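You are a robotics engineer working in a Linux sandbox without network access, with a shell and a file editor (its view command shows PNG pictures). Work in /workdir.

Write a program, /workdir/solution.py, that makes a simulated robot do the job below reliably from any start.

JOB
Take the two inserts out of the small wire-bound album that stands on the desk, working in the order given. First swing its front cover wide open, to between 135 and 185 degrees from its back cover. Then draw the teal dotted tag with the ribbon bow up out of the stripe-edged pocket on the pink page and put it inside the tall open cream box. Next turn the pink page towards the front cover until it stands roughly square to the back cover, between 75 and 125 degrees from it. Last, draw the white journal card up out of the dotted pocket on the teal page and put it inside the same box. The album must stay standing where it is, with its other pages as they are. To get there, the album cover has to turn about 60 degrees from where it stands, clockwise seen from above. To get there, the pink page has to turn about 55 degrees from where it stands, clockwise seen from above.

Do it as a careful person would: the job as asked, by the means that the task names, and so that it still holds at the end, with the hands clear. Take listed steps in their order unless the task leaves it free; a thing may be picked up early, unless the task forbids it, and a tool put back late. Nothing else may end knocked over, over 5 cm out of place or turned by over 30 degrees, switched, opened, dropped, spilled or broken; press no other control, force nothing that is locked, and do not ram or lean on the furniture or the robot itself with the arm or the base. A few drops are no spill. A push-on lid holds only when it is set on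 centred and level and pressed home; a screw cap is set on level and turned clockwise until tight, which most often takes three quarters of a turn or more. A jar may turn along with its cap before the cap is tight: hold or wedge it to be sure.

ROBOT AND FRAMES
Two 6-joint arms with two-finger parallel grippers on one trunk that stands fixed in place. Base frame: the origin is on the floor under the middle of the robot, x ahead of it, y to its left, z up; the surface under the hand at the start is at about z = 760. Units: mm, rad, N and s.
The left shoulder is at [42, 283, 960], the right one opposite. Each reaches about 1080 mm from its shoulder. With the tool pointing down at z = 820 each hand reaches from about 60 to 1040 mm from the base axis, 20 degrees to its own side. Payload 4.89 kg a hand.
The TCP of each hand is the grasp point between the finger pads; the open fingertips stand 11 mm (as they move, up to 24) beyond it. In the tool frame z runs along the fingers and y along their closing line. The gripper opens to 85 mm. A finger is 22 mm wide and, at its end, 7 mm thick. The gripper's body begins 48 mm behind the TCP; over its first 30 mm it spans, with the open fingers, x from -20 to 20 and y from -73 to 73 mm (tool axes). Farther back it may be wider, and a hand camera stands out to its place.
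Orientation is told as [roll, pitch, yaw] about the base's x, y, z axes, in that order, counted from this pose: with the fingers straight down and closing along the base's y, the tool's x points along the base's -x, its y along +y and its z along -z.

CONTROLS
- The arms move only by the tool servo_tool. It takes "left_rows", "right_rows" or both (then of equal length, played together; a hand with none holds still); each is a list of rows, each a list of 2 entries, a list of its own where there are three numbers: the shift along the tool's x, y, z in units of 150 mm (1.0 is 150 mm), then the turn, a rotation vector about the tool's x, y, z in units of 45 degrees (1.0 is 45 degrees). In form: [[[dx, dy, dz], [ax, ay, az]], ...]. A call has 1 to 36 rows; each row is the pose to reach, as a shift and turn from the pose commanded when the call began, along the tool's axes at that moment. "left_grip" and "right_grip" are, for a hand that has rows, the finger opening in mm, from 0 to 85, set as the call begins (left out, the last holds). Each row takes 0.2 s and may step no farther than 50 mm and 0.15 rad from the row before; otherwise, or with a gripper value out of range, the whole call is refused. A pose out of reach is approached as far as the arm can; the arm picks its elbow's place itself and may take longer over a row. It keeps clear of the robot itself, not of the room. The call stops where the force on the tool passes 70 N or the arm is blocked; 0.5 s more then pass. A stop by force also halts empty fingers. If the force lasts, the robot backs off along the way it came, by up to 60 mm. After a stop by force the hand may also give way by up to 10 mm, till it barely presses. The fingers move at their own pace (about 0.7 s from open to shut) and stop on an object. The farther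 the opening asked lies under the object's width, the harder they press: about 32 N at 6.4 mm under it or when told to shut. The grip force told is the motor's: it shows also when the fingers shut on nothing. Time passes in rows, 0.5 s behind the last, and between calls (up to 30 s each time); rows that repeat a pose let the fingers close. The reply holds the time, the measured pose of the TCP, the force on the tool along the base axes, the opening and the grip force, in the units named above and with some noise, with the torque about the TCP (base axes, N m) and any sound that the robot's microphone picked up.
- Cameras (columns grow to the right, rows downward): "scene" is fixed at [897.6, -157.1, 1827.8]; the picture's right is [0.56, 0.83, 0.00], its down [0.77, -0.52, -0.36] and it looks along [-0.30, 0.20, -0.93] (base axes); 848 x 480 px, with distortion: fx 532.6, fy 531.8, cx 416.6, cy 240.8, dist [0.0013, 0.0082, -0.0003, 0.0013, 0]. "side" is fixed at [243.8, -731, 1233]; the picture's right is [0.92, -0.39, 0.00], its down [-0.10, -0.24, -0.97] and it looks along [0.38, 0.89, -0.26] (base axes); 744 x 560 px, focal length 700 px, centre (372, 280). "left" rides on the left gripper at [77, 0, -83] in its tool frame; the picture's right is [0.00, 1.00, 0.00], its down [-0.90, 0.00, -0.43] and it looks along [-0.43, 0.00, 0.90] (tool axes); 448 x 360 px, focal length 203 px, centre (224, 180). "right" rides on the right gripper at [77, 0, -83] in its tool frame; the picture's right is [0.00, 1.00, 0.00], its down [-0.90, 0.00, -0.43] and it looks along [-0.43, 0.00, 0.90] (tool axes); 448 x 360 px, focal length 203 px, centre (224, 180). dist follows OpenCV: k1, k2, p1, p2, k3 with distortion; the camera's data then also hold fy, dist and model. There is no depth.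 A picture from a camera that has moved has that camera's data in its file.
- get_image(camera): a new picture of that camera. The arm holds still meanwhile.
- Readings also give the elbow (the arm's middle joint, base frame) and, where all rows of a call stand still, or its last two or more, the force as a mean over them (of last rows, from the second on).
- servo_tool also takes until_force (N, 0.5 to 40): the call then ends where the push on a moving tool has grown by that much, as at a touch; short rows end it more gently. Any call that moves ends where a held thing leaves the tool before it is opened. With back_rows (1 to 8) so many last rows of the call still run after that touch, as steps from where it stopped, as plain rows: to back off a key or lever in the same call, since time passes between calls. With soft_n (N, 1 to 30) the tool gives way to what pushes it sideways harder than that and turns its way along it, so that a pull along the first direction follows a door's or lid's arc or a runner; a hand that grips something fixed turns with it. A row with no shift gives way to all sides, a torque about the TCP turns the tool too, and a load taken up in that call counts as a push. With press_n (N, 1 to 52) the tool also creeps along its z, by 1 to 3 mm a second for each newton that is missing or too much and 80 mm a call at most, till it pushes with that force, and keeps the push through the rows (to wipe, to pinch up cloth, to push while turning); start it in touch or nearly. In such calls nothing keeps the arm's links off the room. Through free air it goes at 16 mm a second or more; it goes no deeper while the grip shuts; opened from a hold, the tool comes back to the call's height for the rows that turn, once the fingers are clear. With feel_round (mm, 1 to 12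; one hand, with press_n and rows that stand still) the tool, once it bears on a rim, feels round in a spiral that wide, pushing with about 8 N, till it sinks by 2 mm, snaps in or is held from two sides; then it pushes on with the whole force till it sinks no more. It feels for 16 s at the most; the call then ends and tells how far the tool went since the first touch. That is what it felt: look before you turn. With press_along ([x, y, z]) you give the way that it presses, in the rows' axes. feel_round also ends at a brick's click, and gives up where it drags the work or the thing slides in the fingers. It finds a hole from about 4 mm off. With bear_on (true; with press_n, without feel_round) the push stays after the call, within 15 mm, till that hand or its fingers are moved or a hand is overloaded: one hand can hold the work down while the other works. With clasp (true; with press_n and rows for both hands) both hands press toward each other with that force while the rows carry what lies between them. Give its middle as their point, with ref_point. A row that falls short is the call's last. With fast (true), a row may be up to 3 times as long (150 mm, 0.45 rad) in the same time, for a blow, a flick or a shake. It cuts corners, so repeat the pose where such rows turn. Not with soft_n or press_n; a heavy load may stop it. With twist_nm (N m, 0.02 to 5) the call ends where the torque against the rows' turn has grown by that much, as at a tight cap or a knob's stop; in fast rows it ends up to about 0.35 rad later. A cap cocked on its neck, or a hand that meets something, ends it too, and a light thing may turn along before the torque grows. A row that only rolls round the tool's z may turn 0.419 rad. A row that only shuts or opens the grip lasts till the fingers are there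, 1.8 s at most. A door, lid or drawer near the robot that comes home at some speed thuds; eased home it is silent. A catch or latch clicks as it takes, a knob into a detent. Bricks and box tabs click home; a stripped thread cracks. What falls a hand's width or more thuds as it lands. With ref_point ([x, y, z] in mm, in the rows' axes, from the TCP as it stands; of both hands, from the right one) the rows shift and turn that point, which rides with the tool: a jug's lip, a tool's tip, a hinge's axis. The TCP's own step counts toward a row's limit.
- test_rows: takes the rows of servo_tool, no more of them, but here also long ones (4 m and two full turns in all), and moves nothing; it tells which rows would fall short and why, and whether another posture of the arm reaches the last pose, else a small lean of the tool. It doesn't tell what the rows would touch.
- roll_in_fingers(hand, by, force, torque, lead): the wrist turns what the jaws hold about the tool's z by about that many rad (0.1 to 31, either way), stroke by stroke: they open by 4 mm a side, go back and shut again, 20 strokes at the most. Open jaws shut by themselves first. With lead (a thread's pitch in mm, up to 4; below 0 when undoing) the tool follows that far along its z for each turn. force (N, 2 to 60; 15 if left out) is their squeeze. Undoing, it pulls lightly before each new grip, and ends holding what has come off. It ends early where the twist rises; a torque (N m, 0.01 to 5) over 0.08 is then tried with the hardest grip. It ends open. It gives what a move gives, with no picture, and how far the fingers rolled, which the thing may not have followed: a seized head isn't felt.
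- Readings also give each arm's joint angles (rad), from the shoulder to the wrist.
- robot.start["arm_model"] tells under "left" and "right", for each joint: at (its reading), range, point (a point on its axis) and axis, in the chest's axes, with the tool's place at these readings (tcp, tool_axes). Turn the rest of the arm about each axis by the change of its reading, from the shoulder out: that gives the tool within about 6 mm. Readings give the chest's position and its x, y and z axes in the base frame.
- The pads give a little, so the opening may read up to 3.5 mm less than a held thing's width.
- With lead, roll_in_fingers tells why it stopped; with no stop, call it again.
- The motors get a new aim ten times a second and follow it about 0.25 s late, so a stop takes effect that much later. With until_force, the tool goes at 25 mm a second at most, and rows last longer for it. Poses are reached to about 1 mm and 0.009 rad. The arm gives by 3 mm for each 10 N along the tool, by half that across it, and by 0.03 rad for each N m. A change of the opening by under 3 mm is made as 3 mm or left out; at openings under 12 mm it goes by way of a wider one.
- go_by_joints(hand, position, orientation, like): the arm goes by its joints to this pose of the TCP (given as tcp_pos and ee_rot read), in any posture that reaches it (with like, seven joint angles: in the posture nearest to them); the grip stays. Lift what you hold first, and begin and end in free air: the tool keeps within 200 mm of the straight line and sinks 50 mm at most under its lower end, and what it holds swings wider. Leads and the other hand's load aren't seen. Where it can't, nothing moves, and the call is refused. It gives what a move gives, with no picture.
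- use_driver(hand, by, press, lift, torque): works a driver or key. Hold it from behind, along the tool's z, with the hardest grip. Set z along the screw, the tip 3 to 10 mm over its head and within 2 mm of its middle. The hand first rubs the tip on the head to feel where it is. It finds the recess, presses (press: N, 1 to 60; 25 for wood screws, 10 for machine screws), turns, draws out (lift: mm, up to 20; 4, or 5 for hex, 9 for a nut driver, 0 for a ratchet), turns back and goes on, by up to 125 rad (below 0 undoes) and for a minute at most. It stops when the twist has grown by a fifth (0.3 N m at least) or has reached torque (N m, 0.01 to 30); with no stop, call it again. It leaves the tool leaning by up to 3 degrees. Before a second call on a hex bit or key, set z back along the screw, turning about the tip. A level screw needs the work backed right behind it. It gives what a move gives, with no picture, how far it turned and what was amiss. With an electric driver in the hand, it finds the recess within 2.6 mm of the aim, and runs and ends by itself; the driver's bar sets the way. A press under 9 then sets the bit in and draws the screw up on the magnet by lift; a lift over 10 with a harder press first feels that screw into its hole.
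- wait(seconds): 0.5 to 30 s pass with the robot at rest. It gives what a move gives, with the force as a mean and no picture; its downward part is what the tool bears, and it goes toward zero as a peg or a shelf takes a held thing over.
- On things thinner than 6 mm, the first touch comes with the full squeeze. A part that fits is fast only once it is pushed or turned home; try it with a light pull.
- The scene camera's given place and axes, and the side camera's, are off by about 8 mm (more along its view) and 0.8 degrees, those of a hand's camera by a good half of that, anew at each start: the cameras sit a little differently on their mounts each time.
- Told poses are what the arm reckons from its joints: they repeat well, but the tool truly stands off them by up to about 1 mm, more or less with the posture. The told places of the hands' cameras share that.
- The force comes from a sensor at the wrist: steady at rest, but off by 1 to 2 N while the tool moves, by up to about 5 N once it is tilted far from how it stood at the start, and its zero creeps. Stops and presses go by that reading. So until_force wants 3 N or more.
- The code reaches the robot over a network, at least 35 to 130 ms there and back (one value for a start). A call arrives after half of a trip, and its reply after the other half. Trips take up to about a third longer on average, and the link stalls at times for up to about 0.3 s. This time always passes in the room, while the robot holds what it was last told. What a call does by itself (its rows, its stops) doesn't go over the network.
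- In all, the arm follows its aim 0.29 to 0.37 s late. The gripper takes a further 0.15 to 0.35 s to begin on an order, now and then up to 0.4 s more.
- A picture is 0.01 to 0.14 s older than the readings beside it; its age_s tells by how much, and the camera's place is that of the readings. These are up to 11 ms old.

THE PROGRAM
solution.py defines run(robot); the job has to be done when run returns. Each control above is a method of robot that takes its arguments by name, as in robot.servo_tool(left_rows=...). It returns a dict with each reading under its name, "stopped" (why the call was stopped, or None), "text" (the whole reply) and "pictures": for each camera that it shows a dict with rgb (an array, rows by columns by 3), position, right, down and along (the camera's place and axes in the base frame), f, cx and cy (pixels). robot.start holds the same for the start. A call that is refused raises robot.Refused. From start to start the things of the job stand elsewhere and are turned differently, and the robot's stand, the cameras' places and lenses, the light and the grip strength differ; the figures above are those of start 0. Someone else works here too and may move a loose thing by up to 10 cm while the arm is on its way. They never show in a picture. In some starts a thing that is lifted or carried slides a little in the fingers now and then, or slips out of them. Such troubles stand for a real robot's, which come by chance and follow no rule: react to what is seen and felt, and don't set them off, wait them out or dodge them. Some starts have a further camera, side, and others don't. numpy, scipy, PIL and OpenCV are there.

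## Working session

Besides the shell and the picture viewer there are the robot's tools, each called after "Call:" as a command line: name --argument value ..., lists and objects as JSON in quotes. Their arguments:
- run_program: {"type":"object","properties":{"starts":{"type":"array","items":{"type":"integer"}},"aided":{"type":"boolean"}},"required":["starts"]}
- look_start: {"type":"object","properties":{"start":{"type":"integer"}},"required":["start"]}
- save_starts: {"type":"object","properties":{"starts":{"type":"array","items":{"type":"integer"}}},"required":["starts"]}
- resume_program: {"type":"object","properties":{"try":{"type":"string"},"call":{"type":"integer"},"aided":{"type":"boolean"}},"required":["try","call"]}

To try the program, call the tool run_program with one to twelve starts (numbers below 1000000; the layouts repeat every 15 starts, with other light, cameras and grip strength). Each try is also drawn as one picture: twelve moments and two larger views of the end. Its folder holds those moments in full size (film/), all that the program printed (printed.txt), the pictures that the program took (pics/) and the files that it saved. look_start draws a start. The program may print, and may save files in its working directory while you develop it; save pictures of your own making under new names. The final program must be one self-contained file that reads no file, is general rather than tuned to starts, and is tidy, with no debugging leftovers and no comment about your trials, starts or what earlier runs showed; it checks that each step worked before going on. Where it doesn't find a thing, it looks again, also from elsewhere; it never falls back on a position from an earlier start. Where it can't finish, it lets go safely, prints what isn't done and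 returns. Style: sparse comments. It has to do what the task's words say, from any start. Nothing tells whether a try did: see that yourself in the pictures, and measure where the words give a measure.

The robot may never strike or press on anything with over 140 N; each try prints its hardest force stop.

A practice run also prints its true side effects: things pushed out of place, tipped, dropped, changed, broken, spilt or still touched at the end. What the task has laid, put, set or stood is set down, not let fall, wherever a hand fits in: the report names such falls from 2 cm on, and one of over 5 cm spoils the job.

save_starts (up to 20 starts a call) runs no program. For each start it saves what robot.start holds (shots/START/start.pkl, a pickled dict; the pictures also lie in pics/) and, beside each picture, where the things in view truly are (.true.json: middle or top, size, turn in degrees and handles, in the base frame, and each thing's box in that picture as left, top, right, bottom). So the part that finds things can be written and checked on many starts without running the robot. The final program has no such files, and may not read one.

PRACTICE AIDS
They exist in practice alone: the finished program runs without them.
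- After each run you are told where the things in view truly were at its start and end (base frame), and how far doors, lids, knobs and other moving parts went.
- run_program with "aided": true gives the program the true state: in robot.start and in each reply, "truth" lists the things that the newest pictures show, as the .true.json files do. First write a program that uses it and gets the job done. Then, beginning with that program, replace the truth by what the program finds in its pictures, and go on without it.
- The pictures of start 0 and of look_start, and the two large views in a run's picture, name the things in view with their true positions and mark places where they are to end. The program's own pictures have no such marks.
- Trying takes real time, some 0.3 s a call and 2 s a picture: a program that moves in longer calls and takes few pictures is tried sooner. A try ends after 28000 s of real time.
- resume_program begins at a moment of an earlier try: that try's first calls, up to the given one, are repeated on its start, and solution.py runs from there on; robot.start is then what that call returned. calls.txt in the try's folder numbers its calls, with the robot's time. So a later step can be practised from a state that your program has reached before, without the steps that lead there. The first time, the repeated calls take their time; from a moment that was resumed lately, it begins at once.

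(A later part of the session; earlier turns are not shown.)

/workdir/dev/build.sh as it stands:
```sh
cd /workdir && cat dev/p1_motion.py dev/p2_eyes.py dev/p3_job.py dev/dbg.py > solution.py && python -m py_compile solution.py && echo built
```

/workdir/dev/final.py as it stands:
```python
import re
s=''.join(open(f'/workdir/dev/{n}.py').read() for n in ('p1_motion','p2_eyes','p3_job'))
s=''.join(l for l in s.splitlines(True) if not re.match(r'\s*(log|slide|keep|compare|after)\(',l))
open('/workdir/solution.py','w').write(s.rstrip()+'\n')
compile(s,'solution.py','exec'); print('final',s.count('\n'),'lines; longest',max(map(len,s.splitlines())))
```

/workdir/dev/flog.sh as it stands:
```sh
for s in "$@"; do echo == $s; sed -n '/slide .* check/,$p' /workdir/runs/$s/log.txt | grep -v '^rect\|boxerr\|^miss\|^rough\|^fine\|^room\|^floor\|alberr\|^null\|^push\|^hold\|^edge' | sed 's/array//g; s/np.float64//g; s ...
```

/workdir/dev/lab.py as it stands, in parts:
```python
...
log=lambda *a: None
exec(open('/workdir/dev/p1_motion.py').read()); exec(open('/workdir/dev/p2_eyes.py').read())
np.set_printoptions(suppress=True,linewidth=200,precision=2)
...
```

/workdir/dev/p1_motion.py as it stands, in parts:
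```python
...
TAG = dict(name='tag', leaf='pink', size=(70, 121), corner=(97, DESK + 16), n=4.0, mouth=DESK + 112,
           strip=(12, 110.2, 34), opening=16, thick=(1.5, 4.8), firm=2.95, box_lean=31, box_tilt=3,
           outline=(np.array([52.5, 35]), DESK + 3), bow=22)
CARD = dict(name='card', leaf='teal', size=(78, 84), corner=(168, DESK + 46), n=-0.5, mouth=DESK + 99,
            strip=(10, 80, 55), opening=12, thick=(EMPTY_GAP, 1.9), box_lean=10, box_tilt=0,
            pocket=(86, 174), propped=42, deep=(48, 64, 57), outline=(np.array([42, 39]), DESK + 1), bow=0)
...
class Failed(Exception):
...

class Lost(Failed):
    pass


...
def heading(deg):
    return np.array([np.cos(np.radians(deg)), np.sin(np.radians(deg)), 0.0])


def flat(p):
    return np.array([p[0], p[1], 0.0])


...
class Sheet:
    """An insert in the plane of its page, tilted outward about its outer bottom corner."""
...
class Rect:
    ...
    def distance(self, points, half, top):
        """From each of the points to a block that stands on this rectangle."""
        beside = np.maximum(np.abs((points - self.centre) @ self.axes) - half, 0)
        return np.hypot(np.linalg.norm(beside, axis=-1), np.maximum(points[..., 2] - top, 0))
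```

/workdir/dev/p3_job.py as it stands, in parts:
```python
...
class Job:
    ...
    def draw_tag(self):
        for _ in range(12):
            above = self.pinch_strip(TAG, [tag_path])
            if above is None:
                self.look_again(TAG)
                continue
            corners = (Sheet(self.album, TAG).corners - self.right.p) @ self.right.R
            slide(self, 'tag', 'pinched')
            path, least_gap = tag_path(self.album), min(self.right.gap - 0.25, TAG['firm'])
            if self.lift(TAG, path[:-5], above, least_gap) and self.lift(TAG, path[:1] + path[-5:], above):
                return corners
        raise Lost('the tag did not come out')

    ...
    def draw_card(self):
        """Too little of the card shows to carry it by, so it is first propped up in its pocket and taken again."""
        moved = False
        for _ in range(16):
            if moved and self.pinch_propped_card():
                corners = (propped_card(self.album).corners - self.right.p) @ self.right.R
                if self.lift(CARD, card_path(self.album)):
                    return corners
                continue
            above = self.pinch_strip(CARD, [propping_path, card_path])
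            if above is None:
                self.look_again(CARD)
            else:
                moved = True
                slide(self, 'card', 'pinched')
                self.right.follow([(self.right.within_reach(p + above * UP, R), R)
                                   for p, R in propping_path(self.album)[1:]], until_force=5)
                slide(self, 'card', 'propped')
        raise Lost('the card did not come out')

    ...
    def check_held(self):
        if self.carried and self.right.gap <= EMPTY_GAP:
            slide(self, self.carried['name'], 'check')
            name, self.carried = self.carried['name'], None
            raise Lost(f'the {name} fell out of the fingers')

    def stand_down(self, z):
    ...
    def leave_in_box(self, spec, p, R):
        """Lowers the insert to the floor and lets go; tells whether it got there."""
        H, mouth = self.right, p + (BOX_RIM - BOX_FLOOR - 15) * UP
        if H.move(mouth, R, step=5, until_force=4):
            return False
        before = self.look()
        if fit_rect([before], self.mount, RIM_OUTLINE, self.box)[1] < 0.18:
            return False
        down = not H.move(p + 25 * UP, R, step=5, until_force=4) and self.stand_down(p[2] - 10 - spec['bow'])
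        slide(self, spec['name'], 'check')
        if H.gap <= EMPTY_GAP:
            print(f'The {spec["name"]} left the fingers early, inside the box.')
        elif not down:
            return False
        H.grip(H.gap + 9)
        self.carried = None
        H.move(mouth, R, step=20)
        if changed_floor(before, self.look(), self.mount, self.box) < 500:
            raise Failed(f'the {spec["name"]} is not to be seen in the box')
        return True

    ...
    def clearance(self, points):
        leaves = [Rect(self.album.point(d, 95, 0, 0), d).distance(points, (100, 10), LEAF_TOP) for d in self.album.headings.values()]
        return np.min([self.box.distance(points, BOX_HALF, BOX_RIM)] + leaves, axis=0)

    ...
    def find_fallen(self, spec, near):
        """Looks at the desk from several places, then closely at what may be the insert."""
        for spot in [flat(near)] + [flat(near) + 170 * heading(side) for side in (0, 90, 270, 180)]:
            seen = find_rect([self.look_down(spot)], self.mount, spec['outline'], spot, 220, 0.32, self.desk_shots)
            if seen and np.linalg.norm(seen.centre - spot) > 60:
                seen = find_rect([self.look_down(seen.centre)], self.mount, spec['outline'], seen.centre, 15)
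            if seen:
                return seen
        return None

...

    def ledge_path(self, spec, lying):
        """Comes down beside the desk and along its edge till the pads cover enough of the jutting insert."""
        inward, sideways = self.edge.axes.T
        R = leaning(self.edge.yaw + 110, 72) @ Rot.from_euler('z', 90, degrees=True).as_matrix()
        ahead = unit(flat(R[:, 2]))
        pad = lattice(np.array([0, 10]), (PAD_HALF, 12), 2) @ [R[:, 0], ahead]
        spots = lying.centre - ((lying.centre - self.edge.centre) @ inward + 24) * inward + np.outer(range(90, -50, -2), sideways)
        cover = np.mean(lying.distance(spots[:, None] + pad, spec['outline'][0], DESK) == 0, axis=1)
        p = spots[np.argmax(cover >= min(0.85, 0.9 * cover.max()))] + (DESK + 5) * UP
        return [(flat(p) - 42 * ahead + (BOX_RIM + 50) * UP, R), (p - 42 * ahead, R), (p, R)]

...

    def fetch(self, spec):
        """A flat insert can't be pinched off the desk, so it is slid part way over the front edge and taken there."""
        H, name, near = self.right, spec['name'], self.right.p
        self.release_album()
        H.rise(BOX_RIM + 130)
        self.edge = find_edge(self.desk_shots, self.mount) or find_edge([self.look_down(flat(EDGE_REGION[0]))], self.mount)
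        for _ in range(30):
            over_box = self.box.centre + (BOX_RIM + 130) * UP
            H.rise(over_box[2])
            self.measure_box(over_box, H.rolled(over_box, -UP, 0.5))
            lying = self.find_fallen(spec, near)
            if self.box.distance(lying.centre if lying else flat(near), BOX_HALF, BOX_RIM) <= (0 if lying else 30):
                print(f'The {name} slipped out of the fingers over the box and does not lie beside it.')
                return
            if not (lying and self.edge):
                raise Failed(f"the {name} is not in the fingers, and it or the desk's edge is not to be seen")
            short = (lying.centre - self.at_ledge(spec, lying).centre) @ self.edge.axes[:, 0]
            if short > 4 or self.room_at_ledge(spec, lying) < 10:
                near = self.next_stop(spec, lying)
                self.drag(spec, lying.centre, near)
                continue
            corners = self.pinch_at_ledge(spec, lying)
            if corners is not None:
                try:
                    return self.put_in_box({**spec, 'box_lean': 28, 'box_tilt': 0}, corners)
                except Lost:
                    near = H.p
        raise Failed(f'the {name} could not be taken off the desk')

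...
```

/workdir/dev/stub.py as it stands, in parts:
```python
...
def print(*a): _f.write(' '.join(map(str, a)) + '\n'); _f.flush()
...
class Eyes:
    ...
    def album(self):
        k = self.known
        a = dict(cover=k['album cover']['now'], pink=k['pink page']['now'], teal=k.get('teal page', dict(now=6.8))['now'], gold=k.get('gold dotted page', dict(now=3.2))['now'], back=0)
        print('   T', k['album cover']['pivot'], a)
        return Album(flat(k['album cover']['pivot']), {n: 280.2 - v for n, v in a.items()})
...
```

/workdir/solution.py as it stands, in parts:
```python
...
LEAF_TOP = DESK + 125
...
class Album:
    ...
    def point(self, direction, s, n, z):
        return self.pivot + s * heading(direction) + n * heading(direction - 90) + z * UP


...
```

```bash
cd /workdir; python - <<'E'
s=open('dev/p3_job.py').read()
def rep(a,b):
    global s
    assert s.count(a)==1,a
    s=s.replace(a,b)
rep("raise Lost('the tag did not come out')","raise Lost(Sheet(self.album, TAG).origin)")
rep("raise Lost('the card did not come out')","raise Lost(Sheet(self.album, CARD).origin)")
rep("""            name, self.carried = self.carried['name'], None
            raise Lost(f'the {name} fell out of the fingers')
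""","""            self.carried = None
            raise Lost(self.right.p)
""")
rep("def fetch(self, spec):","def fetch(self, spec, near):")
rep("H, name, near = self.right, spec['name'], self.right.p","H, name = self.right, spec['name']")
rep("""                except Lost:
                    near = H.p
""","""                except Lost as lost:
                    near = lost.near
""")
rep("""        except Lost:
            self.fetch(spec)
""","""        except Lost as lost:
            self.fetch(spec, lost.near)
""")
rep("for spot in [flat(near)] + [flat(near) + 170 * heading(side) for side in (0, 90, 270, 180)]:","for spot in [near] + [near + 170 * heading(side) for side in (0, 90, 270, 180)]:")
rep("lying.centre if lying else flat(near)","lying.centre if lying else near")
rep("""raise Failed(f"the {name} is not in the fingers, and it or the desk's edge is not to be seen")""",
    """raise Failed("the desk's edge was not found" if lying else f'the {name} is neither in the fingers nor on the desk')""")
open('dev/p3_job.py','w').write(s)
s=open('dev/p1_motion.py').read()
rep('''class Lost(Failed):
    pass
''','''class Lost(Exception):
    """An insert is not in the fingers."""

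    def __init__(self, near):
        self.near = flat(near)
''')
open('dev/p1_motion.py','w').write(s)
E
sh dev/build.sh
```

```text
built
```

Call:
run_program --starts '[61,82]' --aided true

```text
start 61: the program ran to its end; ended at 316 s after 160 calls; force stops 0; side effects: none; picture: runs/065_start61/film.png
truly, at the start (base frame, mm): album cover middle [826.0, 135.0, 822.0], turned to 100.0 degrees (shut 0.0, open 194.0); dotted tag middle [890.0, 81.0, 840.0], turned -125.0 degrees; photo box middle [504.0, -192.0, 848.0], turned 113.0 degrees; pink page middle [875.0, 56.0, 820.0], turned to 45.0 degrees (shut 0.0, open 186.0); journal card middle [937.0, 1.0, 848.0], turned -86.0 degrees
truly, at the end (base frame, mm): album cover middle [862.0, 209.0, 822.0], turned to 148.8 degrees (shut 0.0, open 194.0); dotted tag middle [473.0, -164.0, 766.0], turned 33.0 degrees; photo box middle [504.0, -192.0, 848.0], turned 113.0 degrees; pink page middle [835.0, 130.0, 820.0], turned to 100.8 degrees (shut 0.0, open 186.0); journal card middle [482.0, -152.0, 766.0], turned 23.0 degrees; scrapbook layout middle [1055.0, -85.0, 913.0], turned -90.0 degrees; teal page middle [936.0, 31.0, 823.0], turned to 6.7 degrees (shut 0.0, open 182.0); gold dotted page middle [946.0, 34.0, 826.0], turned to 2.6 degrees (shut 0.0, open 178.0); scrapbook album middle [944.0, 38.0, 822.0], turned -89.0 degrees; glue stick middle [1160.0, -60.0, 1231.0], turned -90.0 degrees; lid middle [996.0, -340.0, 856.0], turned -112.0 degrees; glue stick cap middle [1160.0, -60.0, 1271.0], turned -90.0 degrees; pencil middle [1150.0, 80.0, 1194.0], turned -84.0 degrees; white paint bottle middle [996.0, -340.0, 810.0], turned -112.0 degrees; buttons drawer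 middle [1221.0, -152.0, 1109.0], slid to 0.0 (shut 0.0, open 240.0); brads drawer middle [1221.0, -152.0, 1009.0], slid to -0.0 (shut 0.0, open 240.0)
truly, parts that move: album cover turns from 0 (shut) to 194 (open) degrees: 100 at the start, 100 to 148.9 on the way, 148.8 at the end; pink page turns from 0 (shut) to 186 (open) degrees: 45 at the start, 44.7 to 100.8 on the way, 100.8 at the end; teal page turns from 0 (shut) to 182 (open) degrees: 6.8 at the start, 6.3 to 7.4 on the way, 6.7 at the end; gold dotted page turns from 0 (shut) to 178 (open) degrees: 3.2 at the start, 2.6 to 3.2 on the way, 2.6 at the end; clips drawer slides from 0 (shut) to 240 (open) mm: -0 at the start, -0 to -0 on the way, -0 at the end; gold drawer slides from 0 (shut) to 240 (open) mm: 0 at the start, 0 to 0 on the way, 0 at the end; twine drawer slides from 0 (shut) to 240 (open) mm: 0 at the start, 0 to 0 on the way, 0 at the end; brads drawer slides from 0 (shut) to 240 (open) mm: -0 at the start, -0 to -0 on the way, -0 at the end

start 82: the program ran to its end; ended at 280 s after 143 calls; force stops 0; side effects: none; picture: runs/065_start82/film.png
truly, at the start (base frame, mm): album cover middle [776.0, 135.0, 822.0], turned to 100.0 degrees (shut 0.0, open 194.0); dotted tag middle [840.0, 80.0, 840.0], turned -125.0 degrees; photo box middle [461.0, -75.0, 848.0], turned 89.0 degrees; pink page middle [825.0, 55.0, 820.0], turned to 45.0 degrees (shut 0.0, open 186.0); journal card middle [887.0, 1.0, 848.0], turned -86.0 degrees; lamp shade middle [900.0, 434.0, 1289.0], turned to 0.0 degrees (shut 0.0, open 360.0); metal table lamp middle [900.0, 434.0, 1081.0], turned -90.0 degrees
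truly, at the end (base frame, mm): album cover middle [813.0, 209.0, 822.0], turned to 148.8 degrees (shut 0.0, open 194.0); dotted tag middle [455.0, -36.0, 766.0], turned 7.0 degrees; photo box middle [461.0, -75.0, 848.0], turned 89.0 degrees; pink page middle [786.0, 130.0, 820.0], turned to 100.4 degrees (shut 0.0, open 186.0); journal card middle [458.0, -123.0, 766.0], turned 0.0 degrees; scrapbook layout middle [1005.0, -85.0, 913.0], turned -90.0 degrees; teal page middle [886.0, 31.0, 823.0], turned to 6.7 degrees (shut 0.0, open 182.0); gold dotted page middle [896.0, 34.0, 826.0], turned to 2.6 degrees (shut 0.0, open 178.0); scrapbook album middle [894.0, 38.0, 822.0], turned -90.0 degrees; pencil middle [1100.0, 80.0, 1194.0], turned -84.0 degrees; white paint bottle middle [946.0, -340.0, 810.0], turned -112.0 degrees; buttons drawer middle [1171.0, -152.0, 1109.0], slid to 0.0 (shut 0.0, open 240.0); brads drawer middle [1171.0, -152.0, 1009.0], slid to -0.0 (shut 0.0, open 240.0); gold drawer middle [1171.0, 10.0, 1109.0], slid to 0.0 (shut 0.0, open 240.0); lamp shade middle [900.0, 434.0, 1289.0], turned to 0.0 degrees (shut 0.0, open 360.0); blank chipboard tag middle [738.0, -390.0, 764.0], turned -87.0 degrees
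truly, parts that move: album cover turns from 0 (shut) to 194 (open) degrees: 100 at the start, 100 to 148.9 on the way, 148.8 at the end; pink page turns from 0 (shut) to 186 (open) degrees: 45 at the start, 45 to 100.4 on the way, 100.4 at the end; lamp shade turns from 0 (shut) to 360 (open) degrees: 0 at the start, 0 to 0 on the way, 0 at the end; teal page turns from 0 (shut) to 182 (open) degrees: 6.8 at the start, 6.4 to 7 on the way, 6.7 at the end; gold dotted page turns from 0 (shut) to 178 (open) degrees: 3.2 at the start, 2.6 to 3.2 on the way, 2.6 at the end; gold drawer slides from 0 (shut) to 240 (open) mm: 0 at the start, 0 to 0 on the way, 0 at the end; buttons drawer slides from 0 (shut) to 240 (open) mm: 0 at the start, 0 to 0 on the way, 0 at the end; clips drawer slides from 0 (shut) to 240 (open) mm: -0 at the start, -0 to -0 on the way, -0 at the end
```

```bash
cd /workdir; cp dev/good_040.py solution.py; for s in 61 82; do echo == $s $(grep -c '^drag' runs/065_start$s/log.txt); sed -n '/slide tag lifted/,$p' runs/065_start$s/log.txt | grep -v '^rect\|boxerr\|^rough\|^fine\|alberr\|touch \[.*\] \[\|   end' | sed 's/array//g; s/np.float64//g; s/[][()]//g; s/  */ /g' | cut -c1-140| head -32; done
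```

```text
== 61 0
 slide tag lifted t 84.8 -44. 0. 118. foot 776.0 tilt 0 z 962.6 gap 0.0 1.0, 0.0, -0.9 row 14 : the held thing left the tool; 
tag twist 0 give 0.0
shut 0 3.6 -0.3 0.6 -0.2
null 0.12
 slide tag pinched t 95.8 -16. 0. 76. foot 776.0 tilt 0 z 911.6 gap 3.6 1.2, 0.0, -0.3 
 slide tag lifted t 100.6 -16. -0. 76. foot 861.0 tilt 1 z 997.2 gap 3.6 0.5, 0.4, -1.4 
 slide tag lifted t 102.3 -16. -1. 76. foot 885.0 tilt 1 z 1021.4 gap 3.6 1.2, 0.1, -0.7 
room 9.9 roll -0.1
room 9.9 roll -0.09
floor 33.2 -0.1 0.8 -0.7
floor 33.0 0.2 1.1 1.6
 slide tag check t 130.8 -17. -1. 76. foot 764.0 tilt 6 z 903.6 gap 3.6 0.0, 1.1, 2.1 
 album t 159.9 925.4 129.7 280.4 6.2 46.7 147.6 2.6
push pink narrow False lean 5 roll 1.55 width 33.0
 album t 181.5 925. 129.7 280.7 6.4 100.7 148.7 2.4
hold 0.3 -0.2 -1. 
 album t 206.7 925. 129.7 280.8 6.4 100.7 148.7 2.4
card twist 0 give 0.5
shut 0 1.2 0.1 0.2 0. 
null -0.59
 slide card pinched t 221.4 -26. 0. 69. foot 806.0 tilt 0 z 908.5 gap 1.2 1.5, 0.5, -0.8 
 slide card propped t 223.3 -50. 1. 89. foot 806.0 tilt 0 z 940.6 gap 0.0 1.2, 0.4, -1.6 row 8 : the held thing left the tool; t
 slide card deep t 231.1 -42. 0. 62. foot 806.0 tilt 0 z 917.0 gap 0.0 1.4, 0.6, -1.4 
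card twist 0 give 0.5
shut 0 1.2 -0.6 -0. -1. 
null -0.12
 slide card pinched t 239.8 -24. 0. 69. foot 806.0 tilt 0 z 907.5 gap 1.2 1.6, 0.7, -0.7 
 slide card propped t 244.9 -23. 0. 70. foot 835.0 tilt 19 z 929.9 gap 1.2 2.3, -0.7, 1.4 
 slide card deep t 252.8 -24. -0. 43. foot 816.0 tilt 41 z 916.5 gap 1.2 1.3, 0.7, -1.3 
null -0.58
 slide card lifted t 257.1 -24. -0. 42. foot 876.0 tilt 53 z 970.8 gap 1.2 2.0, 0.4, -1.3 
room 9.9 roll -0.18
== 82 0
 slide tag lifted t 85.5 -18. -0. 76. foot 858.0 tilt 2 z 995.8 gap 3.2 -1.1, 0.2, -0.5 
 slide tag lifted t 87.2 -18. -1. 76. foot 884.0 tilt 1 z 1021.7 gap 3.6 -0.3, 0.5, -0.2 
room 10.0 roll 0.36
room 10.0 roll 0.34
floor 35.7 0.1 -0.5 0.3
floor 35.4 0.1 -1. 2. 
 slide tag check t 114.1 -20. -2. 77. foot 764.0 tilt 8 z 907.0 gap 3.2 0.7, -1.8, 1.5 
 album t 143.8 877.3 129.3 280.3 6.5 46.9 148.2 2.7
push pink narrow False lean 0 roll 1.55 width 33.0
 album t 166.0 876.5 129.3 280.5 6.5 100.1 148.9 2.7
hold 0.4 -0.1 -0.9
 album t 191.4 877.2 127.7 280.5 6.7 100.8 149.3 2.7
card twist 0 give 0.0
shut 0 1.2 -0.7 0.4 0.1
null -0.27
 slide card pinched t 205.0 -25. 0. 70. foot 806.0 tilt 0 z 908.6 gap 1.2 0.2, 0.0, -0.3 
 slide card propped t 210.2 -22. 1. 72. foot 833.0 tilt 21 z 928.8 gap 1.2 -0.5, 0.5, 0.6 
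 slide card deep t 218.1 -24. 0. 44. foot 816.0 tilt 39 z 917.1 gap 1.2 -0.6, 0.1, 0.2 
null -0.49
 slide card lifted t 222.3 -23. -0. 44. foot 876.0 tilt 51 z 970.7 gap 1.2 -0.6, 0.5, -1.1 
room 10.0 roll 0.43
room 10.0 roll 0.44
floor 18.2 -0.7 -0.3 0. 
floor 18.1 0. -0.2 2.3
 slide card check t 246.8 -28. -0. 49. foot 765.0 tilt 7 z 864.1 gap 1.2 0.1, -1.0, 2.6 
 album t 276.6 876.8 128.5 280.5 6.5 100.5 148.9 2.6
```

```bash
cd /workdir; python dev/final.py; python -m pyflakes solution.py 2>&1 | head; awk 'length>130{print FILENAME": "FNR": "length}' solution.py; grep -n "#" solution.py; grep -n "open(\|pickle\|truth\|log(" solution.py; cp solution.py dev/cand_066.py; for n in p1_motion p2_eyes p3_job; do cp dev/$n.py dev/${n}_v5.py; done
```

```text
final 1017 lines; longest 133
python3.13: No module named pyflakes
solution.py: 835: 133
solution.py: 952: 131
14:# The robot (mm, rad).
24:# The things (mm). Along a leaf, s runs from the hinge outward and n toward the leaf's front.
30:# Level rectangles as the camera sees them: half sizes and height.
33:# An insert is placed by its outer bottom corner (s, z); a hold is (inward of that corner, up from it, wrist lean).
41:# Degrees from the back cover: aim, least, most.
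44:# Views over the desk: camera's place, point looked at, wrist roll.
48:# Views of the album: the camera's angle from the back cover, its distance from the hinge and height, wrist roll, s looked at.
53:# Where the things are sought: middle and half extent.
500:    # Looking
563:    # Turning leaves
646:    # Drawing the inserts
689:                # With the pads askew the insert binds, so its page gives a little toward the arm.
758:    # Putting them in the box
832:    # Fetching an insert that has slipped out
966:    # The whole job
327:            image = np.log(cv2.remap(np.float32(shot.rgb), pixels, None, cv2.INTER_LINEAR, borderMode=cv2.BORDER_REPLICATE) + 12)
369:        total = total + np.log(maximum_filter1d(seen, width, axis=0)[width // 2:][:len(backs)])
454:    change = cv2.GaussianBlur(np.log((after.rgb + 12.0) / (before.rgb + 12.0)), None, 2)
```

```bash
cd /workdir; python - <<'E'
s=open('dev/p3_job.py').read()
def rep(a,b):
    global s
    assert s.count(a)==1,a
    s=s.replace(a,b)
rep("""        leaves = [Rect(self.album.point(d, 95, 0, 0), d).distance(points, (100, 10), LEAF_TOP) for d in self.album.headings.values()]
""","""        leaves = [Rect(self.album.point(direction, 95, 0, 0), direction).distance(points, (100, 10), LEAF_TOP)
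                  for direction in self.album.headings.values()]
""")
rep("""            if not (lying and self.edge):
                raise Failed("the desk's edge was not found" if lying else f'the {name} is neither in the fingers nor on the desk')
""","""            if not lying:
                raise Failed(f'the {name} is not in the fingers and was not seen on the desk')
            if not self.edge:
                raise Failed("the desk's edge was not found")
""")
rep("def ledge_path(self, spec, lying):","def ledge_path(self, spec, lying):")
open('dev/p3_job.py','w').write(s)
s=open('dev/p2_eyes.py').read()
rep("""            image = np.log(cv2.remap(np.float32(shot.rgb), pixels, None, cv2.INTER_LINEAR, borderMode=cv2.BORDER_REPLICATE) + 12)
""","""            image = np.log(12 + cv2.remap(np.float32(shot.rgb), pixels, None, cv2.INTER_LINEAR, None, cv2.BORDER_REPLICATE))
""")
open('dev/p2_eyes.py','w').write(s)
E
python - <<'E'
import cv2,numpy as np
a=np.random.rand(20,20,3).astype(np.float32); m=(np.random.rand(9,9,2)*40-10).astype(np.float32)
print(np.abs(cv2.remap(a,m,None,cv2.INTER_LINEAR,None,cv2.BORDER_REPLICATE)-cv2.remap(a,m,None,cv2.INTER_LINEAR,borderMode=cv2.BORDER_REPLICATE)).max())
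E
python dev/final.py; python - <<'E'
import ast,builtins
src=open('/workdir/solution.py').read(); t=ast.parse(src)
defs={n.name for n in ast.walk(t) if isinstance(n,(ast.FunctionDef,ast.ClassDef))}
stores={n.id for n in ast.walk(t) if isinstance(n,ast.Name) and isinstance(n.ctx,ast.Store)}|{a.arg for n in ast.walk(t) if isinstance(n,ast.arguments) for a in n.args+n.kwonlyargs+([n.kwarg] if n.kwarg else [])+([n.vararg] if n.vararg else [])}|{(a.asname or a.name) for n in ast.walk(t) if isinstance(n,(ast.Import,ast.ImportFrom)) for a in n.names}|{n.name for n in ast.walk(t) if isinstance(n,ast.ExceptHandler) and n.name}
loads={n.id for n in ast.walk(t) if isinstance(n,ast.Name) and isinstance(n.ctx,ast.Load)}
attrs={n.attr for n in ast.walk(t) if isinstance(n,ast.Attribute)}
print('undefined',loads-stores-defs-set(dir(builtins)))
print('unused',(stores|defs)-loads-attrs)
E
cp solution.py dev/cand_066.py; for n in p1_motion p2_eyes p3_job; do cp dev/$n.py dev/${n}_v5.py; done
```

```text
0.0
final 1020 lines; longest 130
undefined set()
unused {'run', '_', '__init__'}
```

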